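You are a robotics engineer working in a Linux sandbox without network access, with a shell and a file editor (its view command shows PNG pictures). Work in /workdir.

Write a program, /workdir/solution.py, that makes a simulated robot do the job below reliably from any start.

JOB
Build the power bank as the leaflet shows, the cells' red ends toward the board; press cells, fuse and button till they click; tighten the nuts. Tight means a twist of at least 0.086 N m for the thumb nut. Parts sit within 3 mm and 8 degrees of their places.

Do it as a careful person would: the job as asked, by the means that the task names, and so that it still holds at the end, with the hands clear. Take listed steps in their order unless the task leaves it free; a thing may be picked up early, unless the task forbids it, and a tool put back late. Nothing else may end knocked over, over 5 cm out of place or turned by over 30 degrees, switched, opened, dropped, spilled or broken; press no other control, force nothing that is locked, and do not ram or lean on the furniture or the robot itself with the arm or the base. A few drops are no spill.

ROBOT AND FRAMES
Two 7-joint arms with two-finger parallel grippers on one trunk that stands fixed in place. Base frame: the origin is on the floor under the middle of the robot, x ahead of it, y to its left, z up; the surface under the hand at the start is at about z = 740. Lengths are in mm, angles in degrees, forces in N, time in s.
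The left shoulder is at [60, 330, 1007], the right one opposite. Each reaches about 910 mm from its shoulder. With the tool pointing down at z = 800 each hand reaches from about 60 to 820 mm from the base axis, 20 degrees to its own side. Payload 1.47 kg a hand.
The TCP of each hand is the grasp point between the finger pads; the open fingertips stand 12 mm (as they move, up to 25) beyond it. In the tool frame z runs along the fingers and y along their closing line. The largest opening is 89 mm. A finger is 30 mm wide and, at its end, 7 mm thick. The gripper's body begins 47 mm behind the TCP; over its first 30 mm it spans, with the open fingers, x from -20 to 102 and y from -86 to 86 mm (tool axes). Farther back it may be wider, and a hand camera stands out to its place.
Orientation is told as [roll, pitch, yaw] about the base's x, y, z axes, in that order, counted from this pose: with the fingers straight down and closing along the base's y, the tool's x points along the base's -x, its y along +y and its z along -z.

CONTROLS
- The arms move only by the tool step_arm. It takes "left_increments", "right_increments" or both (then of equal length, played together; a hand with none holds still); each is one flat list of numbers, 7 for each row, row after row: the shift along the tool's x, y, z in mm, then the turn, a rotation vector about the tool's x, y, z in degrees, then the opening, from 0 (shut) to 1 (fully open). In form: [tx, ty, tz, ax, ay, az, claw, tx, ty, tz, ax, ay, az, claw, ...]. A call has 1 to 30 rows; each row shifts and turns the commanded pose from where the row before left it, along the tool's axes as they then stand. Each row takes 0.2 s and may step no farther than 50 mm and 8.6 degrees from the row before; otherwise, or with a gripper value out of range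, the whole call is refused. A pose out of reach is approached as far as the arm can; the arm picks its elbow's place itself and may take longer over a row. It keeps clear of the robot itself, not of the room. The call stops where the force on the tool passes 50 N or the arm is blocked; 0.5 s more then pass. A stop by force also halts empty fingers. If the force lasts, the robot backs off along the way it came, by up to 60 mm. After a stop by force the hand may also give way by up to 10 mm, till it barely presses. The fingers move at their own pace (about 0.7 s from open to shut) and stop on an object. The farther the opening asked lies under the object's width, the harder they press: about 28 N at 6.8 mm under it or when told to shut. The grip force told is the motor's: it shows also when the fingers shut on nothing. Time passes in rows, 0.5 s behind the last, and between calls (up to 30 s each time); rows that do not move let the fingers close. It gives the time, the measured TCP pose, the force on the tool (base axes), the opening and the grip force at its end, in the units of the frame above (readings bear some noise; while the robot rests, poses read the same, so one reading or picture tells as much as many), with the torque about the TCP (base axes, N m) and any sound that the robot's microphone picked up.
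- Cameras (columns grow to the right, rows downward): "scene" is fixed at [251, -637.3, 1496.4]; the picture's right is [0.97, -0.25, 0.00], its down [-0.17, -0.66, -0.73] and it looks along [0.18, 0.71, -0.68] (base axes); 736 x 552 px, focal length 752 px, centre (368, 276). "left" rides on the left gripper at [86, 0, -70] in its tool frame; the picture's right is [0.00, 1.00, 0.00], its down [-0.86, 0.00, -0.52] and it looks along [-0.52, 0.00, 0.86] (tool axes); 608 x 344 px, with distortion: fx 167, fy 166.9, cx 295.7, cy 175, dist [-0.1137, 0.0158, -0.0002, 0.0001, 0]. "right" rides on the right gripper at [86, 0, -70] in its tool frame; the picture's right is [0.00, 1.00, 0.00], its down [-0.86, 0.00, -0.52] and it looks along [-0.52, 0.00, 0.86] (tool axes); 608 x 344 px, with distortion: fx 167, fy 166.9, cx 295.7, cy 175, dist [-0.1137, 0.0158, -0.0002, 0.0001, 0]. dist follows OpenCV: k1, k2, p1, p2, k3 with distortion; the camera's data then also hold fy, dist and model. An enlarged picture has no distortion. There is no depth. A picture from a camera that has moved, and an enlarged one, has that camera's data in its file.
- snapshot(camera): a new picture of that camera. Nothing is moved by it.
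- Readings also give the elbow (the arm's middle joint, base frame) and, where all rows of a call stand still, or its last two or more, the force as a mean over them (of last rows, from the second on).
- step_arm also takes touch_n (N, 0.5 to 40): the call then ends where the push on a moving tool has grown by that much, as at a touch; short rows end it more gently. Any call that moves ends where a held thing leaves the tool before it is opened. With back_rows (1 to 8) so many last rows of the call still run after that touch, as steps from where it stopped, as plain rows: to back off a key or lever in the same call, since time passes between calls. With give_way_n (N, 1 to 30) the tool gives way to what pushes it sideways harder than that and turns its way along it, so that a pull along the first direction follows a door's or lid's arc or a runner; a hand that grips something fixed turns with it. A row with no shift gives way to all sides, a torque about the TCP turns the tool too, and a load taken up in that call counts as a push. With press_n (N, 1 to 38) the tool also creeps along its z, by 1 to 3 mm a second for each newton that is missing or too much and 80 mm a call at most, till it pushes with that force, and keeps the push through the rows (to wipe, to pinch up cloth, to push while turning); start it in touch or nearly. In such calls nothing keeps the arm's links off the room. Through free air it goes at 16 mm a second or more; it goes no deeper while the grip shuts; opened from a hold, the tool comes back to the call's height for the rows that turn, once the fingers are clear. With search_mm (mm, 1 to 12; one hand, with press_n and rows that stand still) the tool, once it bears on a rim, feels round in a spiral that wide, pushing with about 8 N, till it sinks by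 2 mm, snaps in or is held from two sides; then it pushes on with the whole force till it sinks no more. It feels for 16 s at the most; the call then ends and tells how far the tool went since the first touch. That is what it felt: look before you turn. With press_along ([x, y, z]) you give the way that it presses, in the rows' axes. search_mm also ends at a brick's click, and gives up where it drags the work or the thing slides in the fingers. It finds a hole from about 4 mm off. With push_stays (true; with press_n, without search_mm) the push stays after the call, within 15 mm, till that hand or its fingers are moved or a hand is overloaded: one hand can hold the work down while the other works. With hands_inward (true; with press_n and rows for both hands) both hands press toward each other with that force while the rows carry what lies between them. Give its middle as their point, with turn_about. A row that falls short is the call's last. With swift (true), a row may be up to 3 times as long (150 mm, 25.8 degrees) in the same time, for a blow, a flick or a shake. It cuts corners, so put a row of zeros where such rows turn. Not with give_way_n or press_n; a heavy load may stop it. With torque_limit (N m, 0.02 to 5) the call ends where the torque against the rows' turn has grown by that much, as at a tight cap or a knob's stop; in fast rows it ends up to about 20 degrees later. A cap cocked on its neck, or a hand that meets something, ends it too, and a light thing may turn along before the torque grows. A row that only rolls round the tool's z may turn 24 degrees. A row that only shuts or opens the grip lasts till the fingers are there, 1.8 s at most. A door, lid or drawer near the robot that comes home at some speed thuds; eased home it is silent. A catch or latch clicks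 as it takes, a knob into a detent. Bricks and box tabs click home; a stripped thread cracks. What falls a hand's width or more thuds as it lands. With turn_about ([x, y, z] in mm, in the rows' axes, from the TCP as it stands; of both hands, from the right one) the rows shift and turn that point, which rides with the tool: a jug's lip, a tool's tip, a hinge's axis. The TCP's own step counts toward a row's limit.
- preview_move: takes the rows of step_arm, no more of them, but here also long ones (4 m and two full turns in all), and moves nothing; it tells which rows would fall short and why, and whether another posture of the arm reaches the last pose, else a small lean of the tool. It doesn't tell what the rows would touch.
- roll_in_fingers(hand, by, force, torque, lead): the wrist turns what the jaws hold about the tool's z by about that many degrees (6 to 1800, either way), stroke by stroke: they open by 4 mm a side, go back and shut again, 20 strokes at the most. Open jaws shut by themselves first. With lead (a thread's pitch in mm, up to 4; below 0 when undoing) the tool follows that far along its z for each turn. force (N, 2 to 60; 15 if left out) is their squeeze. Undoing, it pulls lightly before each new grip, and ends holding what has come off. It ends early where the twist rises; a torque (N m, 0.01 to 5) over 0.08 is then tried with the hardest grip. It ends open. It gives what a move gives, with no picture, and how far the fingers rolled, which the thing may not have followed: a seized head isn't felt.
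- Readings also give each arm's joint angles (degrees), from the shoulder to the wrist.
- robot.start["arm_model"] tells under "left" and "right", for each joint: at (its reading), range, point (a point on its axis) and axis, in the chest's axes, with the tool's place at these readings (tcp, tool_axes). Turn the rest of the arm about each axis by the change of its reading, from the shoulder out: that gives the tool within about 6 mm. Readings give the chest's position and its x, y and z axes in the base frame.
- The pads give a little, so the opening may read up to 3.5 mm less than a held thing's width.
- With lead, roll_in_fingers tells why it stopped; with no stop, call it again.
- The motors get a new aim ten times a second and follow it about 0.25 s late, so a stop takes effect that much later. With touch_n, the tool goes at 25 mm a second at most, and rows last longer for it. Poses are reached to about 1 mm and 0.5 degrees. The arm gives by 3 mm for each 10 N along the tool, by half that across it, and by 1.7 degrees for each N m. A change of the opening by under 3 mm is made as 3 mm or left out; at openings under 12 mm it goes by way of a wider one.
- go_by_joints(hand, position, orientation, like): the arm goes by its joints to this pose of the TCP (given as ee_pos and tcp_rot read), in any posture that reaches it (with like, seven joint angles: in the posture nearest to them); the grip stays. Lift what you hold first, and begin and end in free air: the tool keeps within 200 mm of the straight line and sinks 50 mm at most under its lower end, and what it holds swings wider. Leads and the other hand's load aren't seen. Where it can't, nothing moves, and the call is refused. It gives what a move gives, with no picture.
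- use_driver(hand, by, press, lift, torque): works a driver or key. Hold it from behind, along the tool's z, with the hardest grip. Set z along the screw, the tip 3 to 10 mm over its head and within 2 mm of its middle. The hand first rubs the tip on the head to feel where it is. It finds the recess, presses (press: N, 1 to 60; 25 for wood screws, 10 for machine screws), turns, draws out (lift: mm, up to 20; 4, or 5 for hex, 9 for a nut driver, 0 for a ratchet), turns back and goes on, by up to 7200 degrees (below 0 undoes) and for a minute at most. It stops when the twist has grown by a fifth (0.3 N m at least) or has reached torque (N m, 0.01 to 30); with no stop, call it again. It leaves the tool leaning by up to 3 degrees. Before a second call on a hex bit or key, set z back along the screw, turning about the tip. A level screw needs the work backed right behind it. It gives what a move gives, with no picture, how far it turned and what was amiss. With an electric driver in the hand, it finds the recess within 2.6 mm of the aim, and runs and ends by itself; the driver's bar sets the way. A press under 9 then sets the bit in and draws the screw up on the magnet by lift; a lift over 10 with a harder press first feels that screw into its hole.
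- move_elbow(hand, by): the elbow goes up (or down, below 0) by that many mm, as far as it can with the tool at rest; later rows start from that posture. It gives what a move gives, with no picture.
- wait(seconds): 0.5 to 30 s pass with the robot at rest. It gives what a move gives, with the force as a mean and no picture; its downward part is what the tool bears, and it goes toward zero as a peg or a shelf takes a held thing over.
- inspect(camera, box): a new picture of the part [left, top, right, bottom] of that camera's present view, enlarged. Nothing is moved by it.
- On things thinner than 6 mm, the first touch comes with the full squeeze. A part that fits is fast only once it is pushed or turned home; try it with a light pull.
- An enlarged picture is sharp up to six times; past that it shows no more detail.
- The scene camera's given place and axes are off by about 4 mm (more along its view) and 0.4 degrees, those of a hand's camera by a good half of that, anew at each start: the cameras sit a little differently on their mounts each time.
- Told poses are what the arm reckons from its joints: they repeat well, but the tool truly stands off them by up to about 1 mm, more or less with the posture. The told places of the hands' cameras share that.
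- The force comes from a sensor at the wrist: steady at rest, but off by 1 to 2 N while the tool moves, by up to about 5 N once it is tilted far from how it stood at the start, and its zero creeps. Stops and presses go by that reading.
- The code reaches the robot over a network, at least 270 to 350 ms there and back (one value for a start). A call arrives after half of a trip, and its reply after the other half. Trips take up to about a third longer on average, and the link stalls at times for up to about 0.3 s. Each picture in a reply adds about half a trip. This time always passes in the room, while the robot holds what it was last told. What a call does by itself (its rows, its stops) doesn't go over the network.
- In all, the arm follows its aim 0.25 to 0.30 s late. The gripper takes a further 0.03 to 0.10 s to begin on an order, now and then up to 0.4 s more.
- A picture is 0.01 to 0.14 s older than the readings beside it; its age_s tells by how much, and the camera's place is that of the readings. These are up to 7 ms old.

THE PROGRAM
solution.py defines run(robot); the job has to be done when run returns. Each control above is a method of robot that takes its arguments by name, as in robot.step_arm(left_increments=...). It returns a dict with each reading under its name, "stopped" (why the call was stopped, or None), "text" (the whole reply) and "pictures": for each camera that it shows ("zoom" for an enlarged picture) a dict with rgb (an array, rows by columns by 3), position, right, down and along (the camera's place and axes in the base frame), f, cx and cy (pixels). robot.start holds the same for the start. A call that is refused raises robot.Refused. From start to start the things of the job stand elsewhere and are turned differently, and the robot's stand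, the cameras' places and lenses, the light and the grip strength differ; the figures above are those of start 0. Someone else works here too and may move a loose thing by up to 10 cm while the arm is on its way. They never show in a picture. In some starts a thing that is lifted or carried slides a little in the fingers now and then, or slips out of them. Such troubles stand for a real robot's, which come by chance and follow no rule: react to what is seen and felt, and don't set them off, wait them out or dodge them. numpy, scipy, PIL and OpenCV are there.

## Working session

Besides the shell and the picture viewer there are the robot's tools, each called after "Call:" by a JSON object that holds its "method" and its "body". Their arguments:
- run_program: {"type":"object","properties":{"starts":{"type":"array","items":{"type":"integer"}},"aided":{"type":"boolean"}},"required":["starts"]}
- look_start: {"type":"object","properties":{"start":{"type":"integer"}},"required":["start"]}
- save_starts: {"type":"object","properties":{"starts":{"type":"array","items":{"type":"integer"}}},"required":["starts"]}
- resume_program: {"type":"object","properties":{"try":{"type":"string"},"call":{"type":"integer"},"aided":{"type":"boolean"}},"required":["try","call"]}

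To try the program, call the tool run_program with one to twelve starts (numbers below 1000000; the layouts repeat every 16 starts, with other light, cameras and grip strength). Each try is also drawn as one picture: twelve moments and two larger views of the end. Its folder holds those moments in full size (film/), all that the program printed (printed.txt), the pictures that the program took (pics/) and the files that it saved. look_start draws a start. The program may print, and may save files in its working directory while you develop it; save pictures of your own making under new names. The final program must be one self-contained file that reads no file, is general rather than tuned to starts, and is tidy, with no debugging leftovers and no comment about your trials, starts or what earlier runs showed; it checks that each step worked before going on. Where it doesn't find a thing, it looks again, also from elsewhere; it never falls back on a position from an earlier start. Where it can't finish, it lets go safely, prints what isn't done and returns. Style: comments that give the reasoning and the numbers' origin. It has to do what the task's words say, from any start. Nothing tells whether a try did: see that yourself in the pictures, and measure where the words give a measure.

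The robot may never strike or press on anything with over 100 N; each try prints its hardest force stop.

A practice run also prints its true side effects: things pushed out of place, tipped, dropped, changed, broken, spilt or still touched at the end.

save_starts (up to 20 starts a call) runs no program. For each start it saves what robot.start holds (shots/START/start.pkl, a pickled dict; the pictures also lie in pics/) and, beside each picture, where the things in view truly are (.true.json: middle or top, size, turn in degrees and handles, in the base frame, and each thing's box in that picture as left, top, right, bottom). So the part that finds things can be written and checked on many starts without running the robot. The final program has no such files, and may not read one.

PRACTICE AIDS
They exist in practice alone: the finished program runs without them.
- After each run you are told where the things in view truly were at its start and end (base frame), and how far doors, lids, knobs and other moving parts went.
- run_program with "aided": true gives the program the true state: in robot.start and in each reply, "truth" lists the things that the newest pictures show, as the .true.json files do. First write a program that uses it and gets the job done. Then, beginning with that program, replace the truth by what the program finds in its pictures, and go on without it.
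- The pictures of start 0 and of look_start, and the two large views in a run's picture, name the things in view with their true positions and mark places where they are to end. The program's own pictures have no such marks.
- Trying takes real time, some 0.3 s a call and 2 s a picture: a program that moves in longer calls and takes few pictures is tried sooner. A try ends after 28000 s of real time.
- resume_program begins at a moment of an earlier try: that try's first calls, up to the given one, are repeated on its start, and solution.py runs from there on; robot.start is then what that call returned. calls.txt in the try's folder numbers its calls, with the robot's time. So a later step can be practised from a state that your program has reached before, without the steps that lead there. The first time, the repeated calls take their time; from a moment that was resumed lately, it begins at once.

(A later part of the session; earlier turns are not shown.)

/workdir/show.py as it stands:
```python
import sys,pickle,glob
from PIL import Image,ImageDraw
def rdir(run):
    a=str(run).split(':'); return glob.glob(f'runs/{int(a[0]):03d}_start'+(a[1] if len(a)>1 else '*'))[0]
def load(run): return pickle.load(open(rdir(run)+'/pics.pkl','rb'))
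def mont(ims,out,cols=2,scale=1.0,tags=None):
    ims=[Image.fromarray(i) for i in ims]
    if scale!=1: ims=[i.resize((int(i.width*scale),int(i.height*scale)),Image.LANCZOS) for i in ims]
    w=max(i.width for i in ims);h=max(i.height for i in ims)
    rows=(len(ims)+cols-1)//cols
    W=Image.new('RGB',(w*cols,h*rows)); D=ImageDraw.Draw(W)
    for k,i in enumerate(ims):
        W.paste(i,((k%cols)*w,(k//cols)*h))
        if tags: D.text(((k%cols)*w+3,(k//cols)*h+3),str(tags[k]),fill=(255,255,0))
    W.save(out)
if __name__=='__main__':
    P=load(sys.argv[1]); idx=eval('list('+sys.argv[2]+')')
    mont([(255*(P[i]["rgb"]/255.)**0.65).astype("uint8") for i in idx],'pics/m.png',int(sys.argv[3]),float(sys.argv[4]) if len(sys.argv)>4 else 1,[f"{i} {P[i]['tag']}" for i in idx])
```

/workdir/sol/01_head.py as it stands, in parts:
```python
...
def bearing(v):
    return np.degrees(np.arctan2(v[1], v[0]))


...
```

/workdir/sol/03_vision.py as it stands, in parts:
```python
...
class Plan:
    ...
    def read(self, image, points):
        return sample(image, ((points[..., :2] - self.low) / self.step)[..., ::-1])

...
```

View /workdir/pics/m.png

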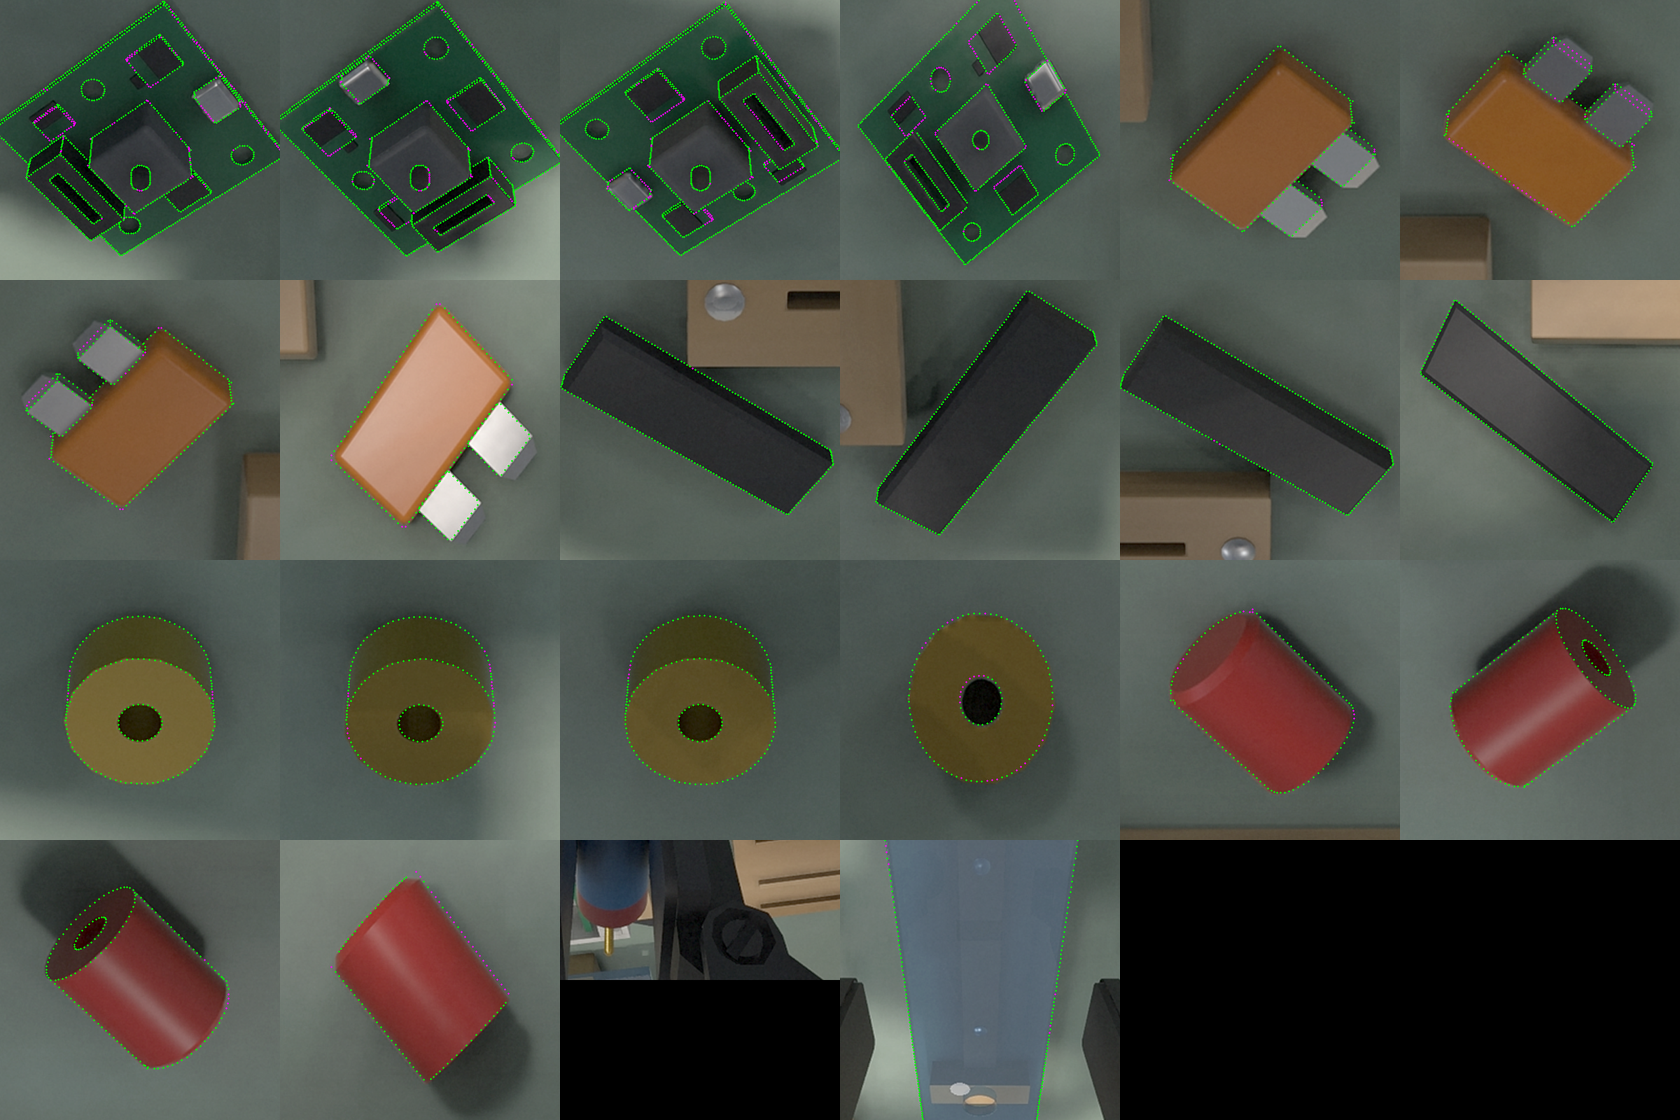

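```bash
cd /workdir && cat > t10.py <<'E'
from dev import *
for k in range(16):
    T={}
    for f in glob.glob(f'shots/{k}/pics/*.true.json'):
        for t in json.load(open(f))['things']: T[(t['name'],tuple(t['centre']))]=t
    for t in T.values():
        x,y,z=t['centre']; d=sorted([(np.hypot(x-60,y-s),bearing([x-60,y-s])) for s in(-330,330)])
        if d[0][0]>660 or (d[0][0]<290) or t['tilt'] not in(0,90): print(k,t['name'],t['centre'],t['yaw'],t['tilt'],np.round(d[0]),round(d[1][0]))
E
python t10.py; grep -h -B1 -A1 -E "reach" runs/010_start*/log.txt | cut -c1-330 | head -20
```

```text
0 blue cell [385.0, 272.0, 754.0] 108.0 3 [330. -10.] 684
0 blue cell [224.0, 212.0, 749.0] 52.0 0 [202. -36.] 566
0 blue cell [308.0, 184.0, 749.0] -11.0 0 [288. -30.] 571
0 thumb nut [264.0, -138.0, 745.0] -120.0 0 [280.  43.] 511
1 circuit board [747.0, -258.0, 750.0] 26.0 0 [691.   6.] 904
1 blue cell [693.0, 91.0, 749.0] 99.0 0 [677. -21.] 760
1 blue cell [530.0, 53.0, 751.0] -154.0 24 [546. -31.] 606
2 blue cell [559.0, 205.0, 754.0] -90.0 6 [514. -14.] 732
2 thumb nut [326.0, -221.0, 745.0] -25.0 0 [287.  22.] 612
3 cell clamp [224.0, 167.0, 744.0] -142.0 0 [231. -45.] 523
3 circuit board [336.0, -274.0, 750.0] -107.0 0 [282.  11.] 664
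3 blue cell [258.0, 154.0, 749.0] -110.0 162 [265. -42.] 523
3 thumb nut [290.0, -197.0, 745.0] 12.0 0 [266.  30.] 575
4 cell clamp [262.0, -150.0, 744.0] -5.0 0 [271.  42.] 521
4 blue cell [247.0, -236.0, 749.0] 27.0 0 [209.  27.] 596
4 blue cell [413.0, 155.0, 754.0] -90.0 6 [394. -26.] 600
4 thumb nut [315.0, -225.0, 745.0] 150.0 0 [276.  22.] 611
5 blue cell [365.0, 255.0, 754.0] -90.0 6 [314. -14.] 660
5 blue cell [413.0, 255.0, 754.0] -90.0 6 [361. -12.] 683
5 blue cell [242.0, 238.0, 749.0] -84.0 0 [204. -27.] 596
6 clear cover [673.0, 5.0, 756.0] -90.0 0 [694. -28.] 699
6 blue cell [488.0, 20.0, 749.0] 60.0 32 [528. -36.] 553
6 blue cell [720.0, 165.0, 749.0] 19.0 0 [680. -14.] 825
6 orange fuse [736.0, -58.0, 743.0] 154.0 90 [729.  22.] 779
6 red button cap [696.0, -142.0, 746.0] 16.0 90 [663.  16.] 792
7 clear cover [673.0, 5.0, 756.0] -90.0 0 [694. -28.] 699
7 blue cell [710.0, 165.0, 749.0] 127.0 0 [671. -14.] 817
8 cell clamp [275.0, -171.0, 744.0] 14.0 0 [267.  36.] 545
8 orange fuse [659.0, -25.0, 743.0] 105.0 90 [672.  27.] 696
8 thumb nut [294.0, -241.0, 745.0] -77.0 0 [250.  21.] 617
9 cell clamp [655.0, 15.0, 744.0] -23.0 0 [673. -28.] 688
9 blue cell [313.0, 253.0, 749.0] -91.0 0 [264. -17.] 636
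10 blue cell [698.0, -22.0, 749.0] -101.0 0 [708.  26.] 729
10 blue cell [595.0, 240.0, 752.0] -173.0 13 [543. -10.] 782
10 orange fuse [705.0, -182.0, 743.0] -66.0 90 [662.  13.] 824
11 cell clamp [271.0, 249.0, 744.0] 18.0 0 [226. -21.] 616
11 blue cell [413.0, 276.0, 754.0] -95.0 12 [357.  -9.] 701
11 blue cell [312.0, 262.0, 749.0] 50.0 11 [261. -15.] 643
12 blue cell [303.0, 145.0, 752.0] -82.0 5 [305. -37.] 534
12 blue cell [242.0, 224.0, 749.0] -68.0 0 [211. -30.] 583
12 thumb nut [242.0, 159.0, 745.0] -151.0 0 [250. -43.] 522
12 thumb nut [237.0, -169.0, 745.0] 164.0 0 [239.  42.] 529
13 clear cover [673.0, -45.0, 756.0] -90.0 0 [676.  25.] 719
13 blue cell [755.0, 4.0, 749.0] -107.0 0 [768. -25.] 771
13 orange fuse [609.0, -24.0, 745.0] 45.0 107 [629.  29.] 653
13 red button cap [744.0, -88.0, 746.0] -104.0 90 [726.  19.] 802
14 blue cell [288.0, 298.0, 749.0] -179.0 0 [230.  -8.] 668
14 blue cell [655.0, 19.0, 749.0] 102.0 0 [671. -28.] 690
14 red button cap [257.0, -137.0, 746.0] -103.0 90 [276.  44.] 507
15 contact plate [278.0, 185.0, 755.0] -90.0 0 [262. -34.] 559
15 contact plate [278.0, 145.0, 755.0] -90.0 0 [286. -40.] 523
15 cell clamp [242.0, -119.0, 744.0] -70.0 0 [279.  49.] 484
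15 blue cell [228.0, 125.0, 749.0] -89.0 0 [265. -51.] 485
15 blue cell [235.0, 277.0, 749.0] 53.0 0 [183. -17.] 632
15 blue cell [459.0, 283.0, 754.0] -93.0 9 [402.  -7.] 731
t44.5 go [595.7, 43.9, 860.3] [0.1, -0.1, -89.9] F [0.2, 0.6, -0.3] w 88.9 0.1 
t47.7 travel [253.4, 118.9, 851.2] [-0.1, 0.1, -120.2] F [0.3, 0.0, -0.8] w 88.9 0.1 right hand out of reach, approached as far as the arm can: row 11 (row 11: joint 1 at its end (1 is at the shoulder); short by 27.0 mm and 0.0 degrees)
   joints [175.3, -60.3, -92.0, 116.9, -63.7, 75.3, 48.5] [318.9, -297.9, 1151.2]
t48.7 go [256.0, 118.6, 841.6] [-0.2, 0.2, -120.7] F [0.4, 0.0, -0.3] w 88.9 0.1 right hand out of reach, approached as far as the arm can: row 1 (row 1: joint 1 at its end (1 is at the shoulder); short by 11.0 mm and 0.0 degrees)
t50.4 go [255.9, 118.2, 860.4] [-0.2, 0.3, -120.7] F [0.2, 0.3, -0.2] w 88.9 0.1 
--
t42.1 go [487.4, 19.6, 860.1] [0.0, -0.1, -120.2] F [-0.4, 0.2, 0.1] w 88.7 0.1 
t45.0 travel [722.9, -55.2, 849.4] [0.0, -0.2, -89.8] F [-0.1, 0.2, 0.2] w 88.7 0.0 right hand out of reach, approached as far as the arm can: row 8 (row 8: the arm is stretched; short by 13.0 mm and 0.0 degrees)
   joints [30.5, 73.3, -39.0, 24.8, 37.0, 87.1, -75.0] [329.0, -210.0, 1052.0]
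```

```bash
cd /workdir && python - <<'E'
import re,glob,numpy as np
rows=[]
for f in sorted(glob.glob('runs/011_*/log.txt')):
    L=open(f).read().split('\n')
    for a,b in zip(L,L[1:]):
        if b.startswith('   joints'):
            v=[float(x) for x in re.findall(r'-?\d+\.\d+',b)]; p=[float(x) for x in re.findall(r'-?\d+\.\d+',a)][1:7]
            sg=1 if v[8]<0 else -1; hd=np.degrees(np.arctan2(p[1]+330*sg,p[0]-60)); nom=(sg*(hd-p[5])-180+180)%360-180
            rows.append((f[14:16],sg,round(np.hypot(p[0]-60,p[1]+330*sg)),round(p[2]),round(sg*hd),round(nom),v[:7],round(v[9])))
print(len(rows),sum(abs(r[6][2])>30 for r in rows))
for r in rows:
    if abs(r[6][2])>30 and r[3]<900: print(r)
print([ (r[2],r[6][1],r[6][3],r[6][5]) for r in sorted(rows,key=lambda r:r[2]) if abs(r[6][2])<10 and r[3]<900][::6])
E
```

```text
127 33
('13', -1, 376, 829, 33, -81, [-1.8, -4.9, 35.7, 147.0, 4.5, 36.8, -83.8], 1303)
('13', -1, 441, 830, 46, -36, [-3.1, 10.8, 49.1, 133.1, -12.8, 40.6, -26.7], 1288)
('14', -1, 332, 830, 36, 36, [7.0, -14.1, 30.4, 155.1, 11.5, 37.9, 27.5], 1302)
('14', -1, 357, 831, 41, 41, [6.2, -9.3, 35.8, 150.5, 9.0, 37.6, 34.4], 1303)
('16', 1, 336, 830, 53, 53, [10.7, -15.3, 44.1, 154.0, 17.3, 38.6, 40.1], 1300)
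('3/', -1, 367, 830, 54, 54, [6.7, -8.2, 47.9, 148.5, 9.9, 37.7, 46.3], 1302)
('3/', -1, 306, 830, 54, 50, [11.5, -24.2, 45.7, 159.5, 26.7, 40.9, 29.9], 1289)
('3/', -1, 353, 830, 64, 64, [32.8, -9.9, 31.7, 151.6, 8.6, 37.0, 57.1], 1303)
('4/', 1, 391, 831, 56, 56, [-11.7, -3.2, 68.1, 143.4, 4.8, 38.4, 52.8], 1301)
('4/', 1, 209, 830, 27, 0, [4.8, -49.9, 30.1, 176.8, 28.9, 52.6, -20.3], 1231)
('4/', 1, 276, 830, 22, 22, [-5.0, -27.4, 30.8, 164.8, 21.0, 41.6, 7.0], 1288)
('4/', 1, 505, 829, 18, 18, [-14.1, 21.1, 34.3, 118.2, -16.5, 45.9, 30.2], 1265)
('4/', -1, 366, 828, 54, 54, [17.5, -7.0, 36.9, 148.8, 7.0, 37.3, 48.5], 1303)
('4/', -1, 303, 831, 51, 49, [20.9, -21.4, 33.1, 160.3, 18.4, 39.2, 35.6], 1296)
('5/', 1, 359, 829, 44, 44, [12.3, -8.1, 32.3, 150.0, 7.3, 37.3, 38.6], 1303)
('7/', 1, 477, 830, 11, 11, [60.5, 20.0, -50.8, 124.6, 22.2, 44.8, -4.9], 1271)
('7/', 1, 427, 830, 38, 38, [85.9, 6.9, -47.9, 136.3, 8.1, 39.6, 32.0], 1294)
('7/', 1, 383, 830, 31, 31, [84.6, -4.8, -54.0, 145.3, -6.2, 37.7, 35.6], 1302)
('8/', -1, 448, 830, 43, 43, [7.0, 10.2, 36.7, 131.8, -9.7, 40.5, 50.7], 1288)
[(286, -22.2, 163.7, 38.7), (321, -14.5, 157.7, 36.7), (354, -8.0, 151.2, 36.9), (422, 3.7, 137.5, 38.9), (522, 20.1, 114.9, 45.2)]
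```

```bash
cd /workdir && ls runs/012_start0/pics runs/011_start9/pics | head -30; cat runs/012_start0/pics/*zoom*.json | head -c 600; echo; head -8 runs/012_start0/calls.txt | cut -c1-200; python - <<'E'
import pickle
s=pickle.load(open('/workdir/shots/0/start.pkl','rb'))
print(list(s)); print({k:v for k,v in s['pictures']['left'].items() if k!='rgb'})
E
grep -h -E "press|heard" runs/009_start0/log.txt | cut -c1-260 | head -24;  grep -h -E "roll" runs/009_start0/log.txt | cut -c1-600 | tail -3; du -sh runs; df -h . | tail -1
```

```text
runs/011_start9/pics:
000_left.json
000_left.png
000_right.json
000_right.png
000_scene.json
000_scene.png
007_scene.json
007_scene.png
012_zoom.json
012_zoom.png
015_zoom.json
015_zoom.png
016_scene.json
016_scene.png
027_scene.json
027_scene.png
032_zoom.json
032_zoom.png
035_zoom.json
035_zoom.png
036_scene.json
036_scene.png
044_scene.json
044_scene.png
048_zoom.json
048_zoom.png
052_zoom.json
052_zoom.png
053_scene.json
{"position": [300.1, -64.7, 1144.4], "right": [0.0002, 1.0, -0.0014], "down": [0.8557, 0.0006, 0.5174], "along": [0.5174, -0.0014, -0.8557], "f": 559.0, "cx": 288.7, "cy": 260.4, "age_s": 0.042}{"position": [300.1, -64.7, 1144.5], "right": [0.0005, 1.0, -0.0011], "down": [0.8557, 0.0002, 0.5175], "along": [0.5175, -0.0013, -0.8557], "f": 343.3, "cx": 283.5, "cy": 251.7, "age_s": 0.027}{"position": [300.1, -64.7, 1144.5], "right": [0.0006, 1.0, -0.0011], "down": [0.8557, 0.0001, 0.5175], "along": [0.5175, -0.0013, -0.8557], "f": 474.1, "cx": 289.7, "cy": 322.9, "age_s": 0.022}{"position": [300.
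1 0.2 s inspect
2 0.6 s inspect
3 1.1 s inspect
4 1.5 s inspect
5 4.7 s step_arm
6 5.0 s preview_move
7 5.2 s preview_move
8 7.8 s step_arm
['stopped', 'text', 'time', 'left_ee_pos', 'left_tcp_rot', 'left_force', 'left_moment', 'left_gripper_width', 'left_grip_force', 'left_joint angles', 'left_elbow', 'right_ee_pos', 'right_tcp_rot', 'right_force', 'right_moment', 'right_gripper_width', 'right_grip_force', 'right_joint angles', 'right_elbow', 'chest position', 'chest axes', 'pictures', 'arm_model']
{'position': array([ 302.1,  252.4, 1141.1]), 'right': array([-0.0013,  1.    , -0.0037]), 'down': array([0.8546, 0.003 , 0.5193]), 'along': array([ 0.5193, -0.0024, -0.8546]), 'f': 167.0, 'cx': 295.7, 'cy': 175.0, 'fy': 166.9, 'dist': array([-1.137e-01,  1.580e-02, -2.000e-04,  1.000e-04,  0.000e+00]), 'model': 'radial', 'age_s': 0.053}
t217.4 press15 [396.3, 46.0, 793.2] [-0.2, 0.0, -89.9] F [-4.8, -6.0, 16.5] w 0.0 22.9 
t218.9 press22 [396.5, 46.0, 793.1] [-0.4, 0.0, -89.9] F [-6.9, -8.8, 22.8] w 0.0 23.1 
t220.3 press30 [397.2, 46.4, 792.0] [-0.4, 0.0, -89.9] F [-8.1, -10.1, 27.5] w 0.0 22.2 heard: snap
t228.2 press15 [398.8, 114.8, 792.0] [0.3, 0.1, -90.0] F [-3.1, -5.4, 16.1] w 0.0 21.8 heard: snap
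t229.7 press22 [398.9, 114.8, 791.9] [0.3, 0.0, -90.0] F [-5.6, -8.8, 23.9] w 0.0 22.1 
t231.1 press30 [399.0, 114.8, 791.8] [0.2, 0.0, -90.0] F [-8.1, -12.2, 30.8] w 0.0 22.0 
t280.5 press6 [416.4, -19.3, 801.1] [0.0, -0.4, -0.1] F [0.3, -0.5, 5.8] w 18.7 28.1 
t281.9 press10 [417.3, -19.7, 800.6] [-0.1, -0.6, -0.1] F [1.2, -0.1, 10.0] w 18.7 27.7 
t283.3 press15 [417.2, -20.6, 797.6] [-0.2, -0.7, -0.1] F [0.6, 1.4, 13.5] w 18.7 27.9 
t284.8 press22 [417.4, -21.3, 796.5] [-0.4, -1.0, -0.1] F [0.5, 1.7, 21.3] w 19.0 28.2 
t351.9 press6 [408.8, -20.1, 803.4] [0.0, 0.2, 0.1] F [-0.6, 1.3, 7.3] w 12.9 27.5 
t353.4 press10 [408.8, -19.9, 802.6] [0.0, 0.2, 0.1] F [-0.8, 2.3, 8.1] w 12.9 27.7 heard: snap
t354.8 press15 [409.2, -20.2, 802.6] [-0.1, 0.2, 0.0] F [-3.7, 3.5, 16.2] w 12.9 27.7 
t356.2 press22 [409.3, -20.4, 802.5] [-0.2, 0.1, 0.1] F [-4.9, 5.1, 22.1] w 12.9 28.6 
{'stopped': None, 'time': 528.1, 'stops so far': '1, the hardest at 64 N', 'fingers rolled': 1080.0, 'strokes': 7, 'pictures': {}}
t560.9 roll [387.8, -49.3, 813.0] [0.7, 0.1, -124.8] F [-0.5, 0.3, 0.2] w 24.1 0.1 fingers rolled: 182.0 | strokes: 4 | stopped: the twist at the wrist rose to the torque asked for
{'stopped': 'the twist at the wrist rose to the torque asked for', 'time': 560.9, 'stops so far': '1, the hardest at 64 N', 'fingers rolled': 182.0, 'strokes': 4, 'pictures': {}}
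530M	runs
/dev/vda        252G  2.0G   80G   3% /
```

```bash
cd /workdir && ls -la . sol exp && cat sol/01_head.py sol/02_models.py
```

```text
.:
total 104
drwxr-xr-x  8 agent agent 4096 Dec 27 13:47 .
drwxr-xr-x 22 root  root  4096 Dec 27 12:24 ..
-rw-r--r--  1 agent agent 2757 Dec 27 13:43 cal10.pkl
-rw-r--r--  1 agent agent 1738 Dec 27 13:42 dev.py
drwxr-xr-x  2 agent agent 4096 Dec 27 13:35 exp
-rw-r--r--  1 agent agent 1490 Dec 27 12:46 geo.py
-rw-r--r--  1 agent agent  176 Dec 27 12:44 he0.npy
-rw-r--r--  1 agent agent  538 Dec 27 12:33 mont.py
drwxr-xr-x  2 agent agent 4096 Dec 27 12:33 pics
drwxr-xr-x 27 agent agent 4096 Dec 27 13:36 runs
drwxr-xr-x 18 agent agent 4096 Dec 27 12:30 shots
-rw-r--r--  1 agent agent 1029 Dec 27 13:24 show.py
drwxr-xr-x  2 agent agent 4096 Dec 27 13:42 sol
-rw-r--r--  1 agent agent 5952 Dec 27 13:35 solution.py
drwxr-xr-x  3 agent agent 4096 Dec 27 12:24 start0
-rw-r--r--  1 agent agent  905 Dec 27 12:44 t1.py
-rw-r--r--  1 agent agent  456 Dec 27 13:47 t10.py
-rw-r--r--  1 agent agent 1030 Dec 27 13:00 t2.py
-rw-r--r--  1 agent agent  891 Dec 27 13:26 t3.py
-rw-r--r--  1 agent agent 1769 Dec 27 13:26 t4.py
-rw-r--r--  1 agent agent 3065 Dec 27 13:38 t5.py
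-rw-r--r--  1 agent agent  472 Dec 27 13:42 t6.py
-rw-r--r--  1 agent agent  616 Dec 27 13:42 t7.py
-rw-r--r--  1 agent agent 3015 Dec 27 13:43 t8.py
-rw-r--r--  1 agent agent 3574 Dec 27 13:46 t9.py

exp:
total 52
drwxr-xr-x 2 agent agent 4096 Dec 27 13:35 .
drwxr-xr-x 8 agent agent 4096 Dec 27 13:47 ..
-rw-r--r-- 1 agent agent 4484 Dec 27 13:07 base.py
-rw-r--r-- 1 agent agent 1507 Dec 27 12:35 e1.py
-rw-r--r-- 1 agent agent 1440 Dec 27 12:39 e2.py
-rw-r--r-- 1 agent agent 1255 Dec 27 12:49 e3.py
-rw-r--r-- 1 agent agent 1871 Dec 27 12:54 e4.py
-rw-r--r-- 1 agent agent 1525 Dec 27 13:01 e5.py
-rw-r--r-- 1 agent agent 3939 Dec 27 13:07 e6.py
-rw-r--r-- 1 agent agent 1734 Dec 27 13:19 e7.py
-rw-r--r-- 1 agent agent 2238 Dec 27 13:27 e8.py
-rw-r--r-- 1 agent agent 1468 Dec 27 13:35 e9.py

sol:
total 40
drwxr-xr-x 2 agent agent  4096 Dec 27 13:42 .
drwxr-xr-x 8 agent agent  4096 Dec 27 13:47 ..
-rw-r--r-- 1 agent agent  2492 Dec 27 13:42 01_head.py
-rw-r--r-- 1 agent agent  8080 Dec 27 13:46 02_models.py
-rw-r--r-- 1 agent agent 18055 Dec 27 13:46 03_vision.py
"""Build the power bank of the leaflet with two arms and their hand cameras.

Loose parts are found by colour in a top-down map, then measured by fitting a
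small solid model to their edges in two close pictures. Before a part goes in,
one picture from just above measures both the case (it has play in its jig) and
the part in the fingers. Every step is felt and looked at afterwards, and a part
that was moved, has slid or has fallen is found and taken again.

Lengths are in mm, angles in degrees, forces in N. A pose is a 4 x 4 matrix.
"""
from dataclasses import dataclass, field

import cv2
import numpy as np
from scipy.spatial.transform import Rotation

TABLE_Z = 740.0  # from the task; refined by touch before anything is gripped
UP = np.array([0.0, 0.0, 1.0])


class Setback(Exception):
    """A step did not work out; the part is to be looked for and taken again."""


class Stuck(Exception):
    """The job cannot be carried on."""


# ---------------------------------------------------------------- geometry

def pose(position=(0, 0, 0), axes=np.eye(3)):
    T = np.eye(4)
    T[:3, :3], T[:3, 3] = axes, position
    return T


def turn(x=0.0, y=0.0, z=0.0):
    """The rotation with this rotation vector."""
    return Rotation.from_rotvec([x, y, z], degrees=True).as_matrix()


def rotation_vector(axes):
    return Rotation.from_matrix(axes).as_rotvec(degrees=True)


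def at(x=0.0, y=0.0, z=0.0, yaw=0.0):
    return pose((x, y, z), turn(z=yaw))


def inverse(T):
    return pose(-T[:3, :3].T @ T[:3, 3], T[:3, :3].T)


def carry(T, points):
    return np.asarray(points, float) @ T[:3, :3].T + T[:3, 3]


def unit(v):
    v = np.asarray(v, float)
    return v / (np.linalg.norm(v, axis=-1, keepdims=True) + 1e-12)


def bearing(v):
    return np.degrees(np.arctan2(v[1], v[0]))


def wrap(angle):
    return (angle + 180) % 360 - 180


def span(a, b):
    """Distance in the plane of the table."""
    return float(np.hypot(a[0] - b[0], a[1] - b[1]))


def frame(x, z):
    x, z = unit(x), unit(z)
    return np.stack([x, np.cross(z, x), z], 1)


DOWN = np.diag([-1.0, 1.0, -1.0])  # the tool's axes at roll, pitch and yaw 0


def tool_at(x, y, z, yaw):
    return pose((x, y, z), turn(z=yaw) @ DOWN)


def tool_yaw(T):
    return bearing(-T[:2, 0])


def nudged(T, step, axes=np.eye(3)):
    """T shifted by step[:3] and turned about its own origin by step[3:], along the given axes."""
    return pose(T[:3, 3] + axes @ step[:3], turn(*(axes @ step[3:])) @ T[:3, :3])


# ---------------------------------------------------------------- solid models

LYING_X = turn(y=90)  # takes a prism's own z axis to x
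LYING_Y = turn(x=90)  # takes it to -y, and the prism's y to z


@dataclass
class Prism:
    """A convex outline drawn out along z. With bottom == top it is a mark on a face."""
    outline: np.ndarray
    bottom: float
    top: float
    tint: str = None
    axes: np.ndarray = field(default_factory=lambda: np.eye(3))
    rounding: tuple = (0, 0)  # radii of the bottom and top edges

    def corners(self, z):
        return np.column_stack([self.outline, np.full(len(self.outline), z)]) @ self.axes.T

    def normals(self):
        """Outward normals of the sides, the bottom and the top."""
        edge = np.roll(self.outline, -1, 0) - self.outline
        sides = unit(np.column_stack([edge[:, 1], -edge[:, 0], np.zeros(len(edge))]))
        return np.vstack([sides, -UP, UP]) @ self.axes.T


def box(x, y, z, tint=None, rounding=0):
    (x0, x1), (y0, y1) = sorted(x), sorted(y)
    return Prism(np.array([[x0, y0], [x1, y0], [x1, y1], [x0, y1]], float), *z, tint, rounding=(rounding, rounding))


def rod(x, y, diameter, z, tint=None, axes=np.eye(3), rounding=(0, 0)):
    angles = np.arange(28) * 2 * np.pi / 28
    outline = np.column_stack([np.cos(angles), np.sin(angles)]) * diameter / 2 + [x, y]
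    return Prism(outline, *z, tint, axes, rounding)


def about(middle, size):
    return middle - size / 2, middle + size / 2


class Model:
    """Prisms, with points sampled along their edges for fitting to pictures."""

    def __init__(self, prisms, spacing=1.0):
        self.solids = [p for p in prisms if p.top > p.bottom]
        self.corners = np.vstack([p.corners(z) for p in self.solids for z in (p.bottom, p.top)])
        self.planes = np.vstack([p.normals() for p in self.solids])
        self.offsets = np.concatenate([
            (p.normals() @ np.vstack([p.corners(p.bottom), p.corners(p.top)]).T).max(1) for p in self.solids])
        self.first_plane = np.cumsum([0] + [len(p.outline) + 2 for p in self.solids[:-1]])
        samples = []
        for prism in prisms:
            for start, end, face_a, face_b, smooth, radius in self.edges(prism):
                count = max(1, round(np.linalg.norm(end - start) / spacing))
                for t in (np.arange(count) + 0.5) / count:
                    samples.append((start + t * (end - start), unit(end - start), face_a, face_b, smooth, radius,
                                    TINTS.index(prism.tint) if prism.tint else -1))
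        (self.points, self.tangents, self.face_a, self.face_b,
         self.smooth, self.radii, self.tints) = map(np.array, zip(*samples))

    @staticmethod
    def edges(prism):
        low, high, normals = prism.corners(prism.bottom), prism.corners(prism.top), prism.normals()
        count = len(low)
        for i in range(count):
            j = (i + 1) % count
            if prism.top == prism.bottom:
                yield high[i], high[j], normals[-1], normals[-1], False, 0
            else:
                yield low[i], low[j], normals[i], normals[-2], False, prism.rounding[0]
                yield high[i], high[j], normals[i], normals[-1], False, prism.rounding[1]
                yield low[j], high[j], normals[i], normals[j], count > 8, min(prism.rounding) * (count <= 8)

    def hides(self, points, eye):
        """Which points lie behind or within a solid, seen from the eye (both in the model's frame)."""
        depth = points @ self.planes.T - self.offsets + 0.1  # the margin keeps a solid from hiding its own edges
        rate = (eye - points) @ self.planes.T
        cross = -depth / np.where(np.abs(rate) < 1e-9, 1e-9, rate)
        enter = np.maximum.reduceat(np.where(rate <= -1e-9, cross, 0), self.first_plane, 1)
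        leave = np.minimum.reduceat(np.where(rate > -1e-9, cross, 1), self.first_plane, 1)
        return (np.maximum(enter, 0) < leave).any(1)


# The kit's measures, taken from enlarged pictures of its parts. The case's frame
# stands on the table under its middle, with the board's end toward -y.
TINTS = ["table", "wood", "grey", "black", "green", "blue", "clear", "red", "orange", "brass"]
JIG_TOP, FLOOR, RIB_TOP, RIM, STUD_TOP = 7.0, 10.4, 19.2, 37.0, 49.0
CELL_D = 18.3
CELL_TOP = FLOOR + CELL_D
BOARD_Y, BOARD_Z = -74.5, 14.3
PLATE_Y = (-45.7, 24.2, 94.05)
BAY_X, BAY_Y = (-11.1, 11.1), (-10.75, 59.1)
STUDS = ((-19.5, -104.05), (19.5, 104.05), (19.5, -104.05), (-19.5, 104.05))  # crosswise, as nuts are tightened


def case_prisms():
    prisms = [box((-25, 25), (-109, 109), (JIG_TOP, FLOOR))]
    a, b, c = PLATE_Y  # the ribs leave 4 mm slots for the plates
    ribs = ((a - 4.8, a - 2), (a + 2, b - 2), (b + 2, c - 2), (c + 2, c + 4.8))
    prisms += [box((-1.4, 1.4), y, (FLOOR, RIB_TOP)) for y in ribs]
    for side in (-1, 1):
        prisms += [box((25.05 * side, 28 * side), (-112, 112), (JIG_TOP, RIM)),
                   box((-25, 25), (109.1 * side, 112 * side), (JIG_TOP, RIM))]
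        prisms += [box((20.8 * side, 25.05 * side), y, (FLOOR, RIB_TOP)) for y in ribs]
        prisms += [box((14.1 * side, 25.05 * side), (99.1 * end, 109.1 * end), (FLOOR, RIM)) for end in (-1, 1)]
        for y, shift in ((y, shift) for y in BAY_Y for shift in (-8.75, 8.75)):  # the clamps' guides
            prisms.append(box((22.1 * side, 25.05 * side), about(y + shift, 2.3), (RIB_TOP, 36)))
        for y in BAY_Y:  # the plus and minus signs
            prisms += [box(about(11.1 * side, 8.6), about(y - 23.4, 1.9), (FLOOR, FLOOR)),
                       box(about(11.1 * side, 1.9), about(y - 23.4, 8.6), (FLOOR, FLOOR)),
                       box(about(11.1 * side, 1.9), about(y + 23.15, 7.8), (FLOOR, FLOOR))]
    prisms += [rod(x, y, 4, (RIM, STUD_TOP - 0.8)) for x, y in STUDS]
    for x, y in ((0, -91), (16, -58), (-16, -58)):  # the board's pegs
        prisms += [rod(x, y, 8, (FLOOR, BOARD_Z)), rod(x, y, 4, (BOARD_Z, 19.2))]
    return prisms


CASE = Model(case_prisms(), 1.5)

# Each part's frame is at its middle, with z up as it sits in the power bank.
PLATE = Model([box((-24.5, 24.5), (-1.5, 1.5), (-12, 12), "green")])
CELL = Model([rod(0, 0, CELL_D, (-32, 25), "blue", LYING_X), rod(0, 0, CELL_D, (25, 32), "red", LYING_X)])
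CLAMP = Model([box((-24.5, 24.5), (-7, 7), (-3.75, 3.75), "black")])
BOARD = Model([  # its frame is at the middle of the 2 mm card
    box((-22.5, 22.5), (-23.5, 23.5), (-1, 1), "green"),
    box((-8, 8), (-8, 8), (1, 12.5)),                       # the switch
    rod(0, 0, 4, (12.5, 17)),                               # its stem
    box((-9.8, 11.8), (12, 21.7), (1, 9.3)),                # the fuse's holder
    box(about(1, 15), about(16.9, 2.6), (9.3, 9.3)),        # its slot
    box(about(-0.7, 9), (-23.5, -16.5), (1, 5)),            # the socket
    *(rod(x, y, 5, (1, 1)) for x, y in ((16.5, 0), (-16.5, 16), (-16.5, -16)))])
CAP = Model([rod(0, 0, 12.8, (-8.2, 7.4), "red"), rod(0, 0, 11.4, (7.4, 8.2), "red")], 0.7)
FUSE = Model([box((-9.5, 9.5), (-2.5, 2.5), (-5.5, 5.5), "orange"),  # its frame is at the middle of the body
              *(box((2 * side, 7.1 * side), (-0.5, 0.5), (-11, -5.5)) for side in (-1, 1))], 0.7)
COVER = Model([box((-112, 112), (-28, 28), (-2.5, 2.5), "clear")], 2.0)
NUT = Model([rod(0, 0, 15.8, (-5.5, 5.5), "brass"), rod(0, 0, 4.6, (5.5, 5.5))], 0.7)


def fingertip(opening):
    """How far the fingertips stand beyond the TCP: they swing back as the fingers open."""
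    return float(np.interp(opening, [27, 44, 56, 67, 89], [25.3, 23.8, 21.8, 19.4, 12.4]))


def fingers(opening):
    """The fingers in the tool's frame, a little oversize, as things that hide others."""
    tip, inner = fingertip(opening), opening / 2
    prisms = []
    for side in (-1, 1):
        prisms += [box((-16, 16), (side * inner, side * (inner + 9)), (tip - 20, tip + 0.5)),
                   box((-17, 17), (side * inner, side * (inner + 16)), (tip - 45, tip - 17)),
                   box((-17, 17), (side * inner, side * (inner + 40)), (-60, tip - 38))]
    return Model(prisms, 100)
```

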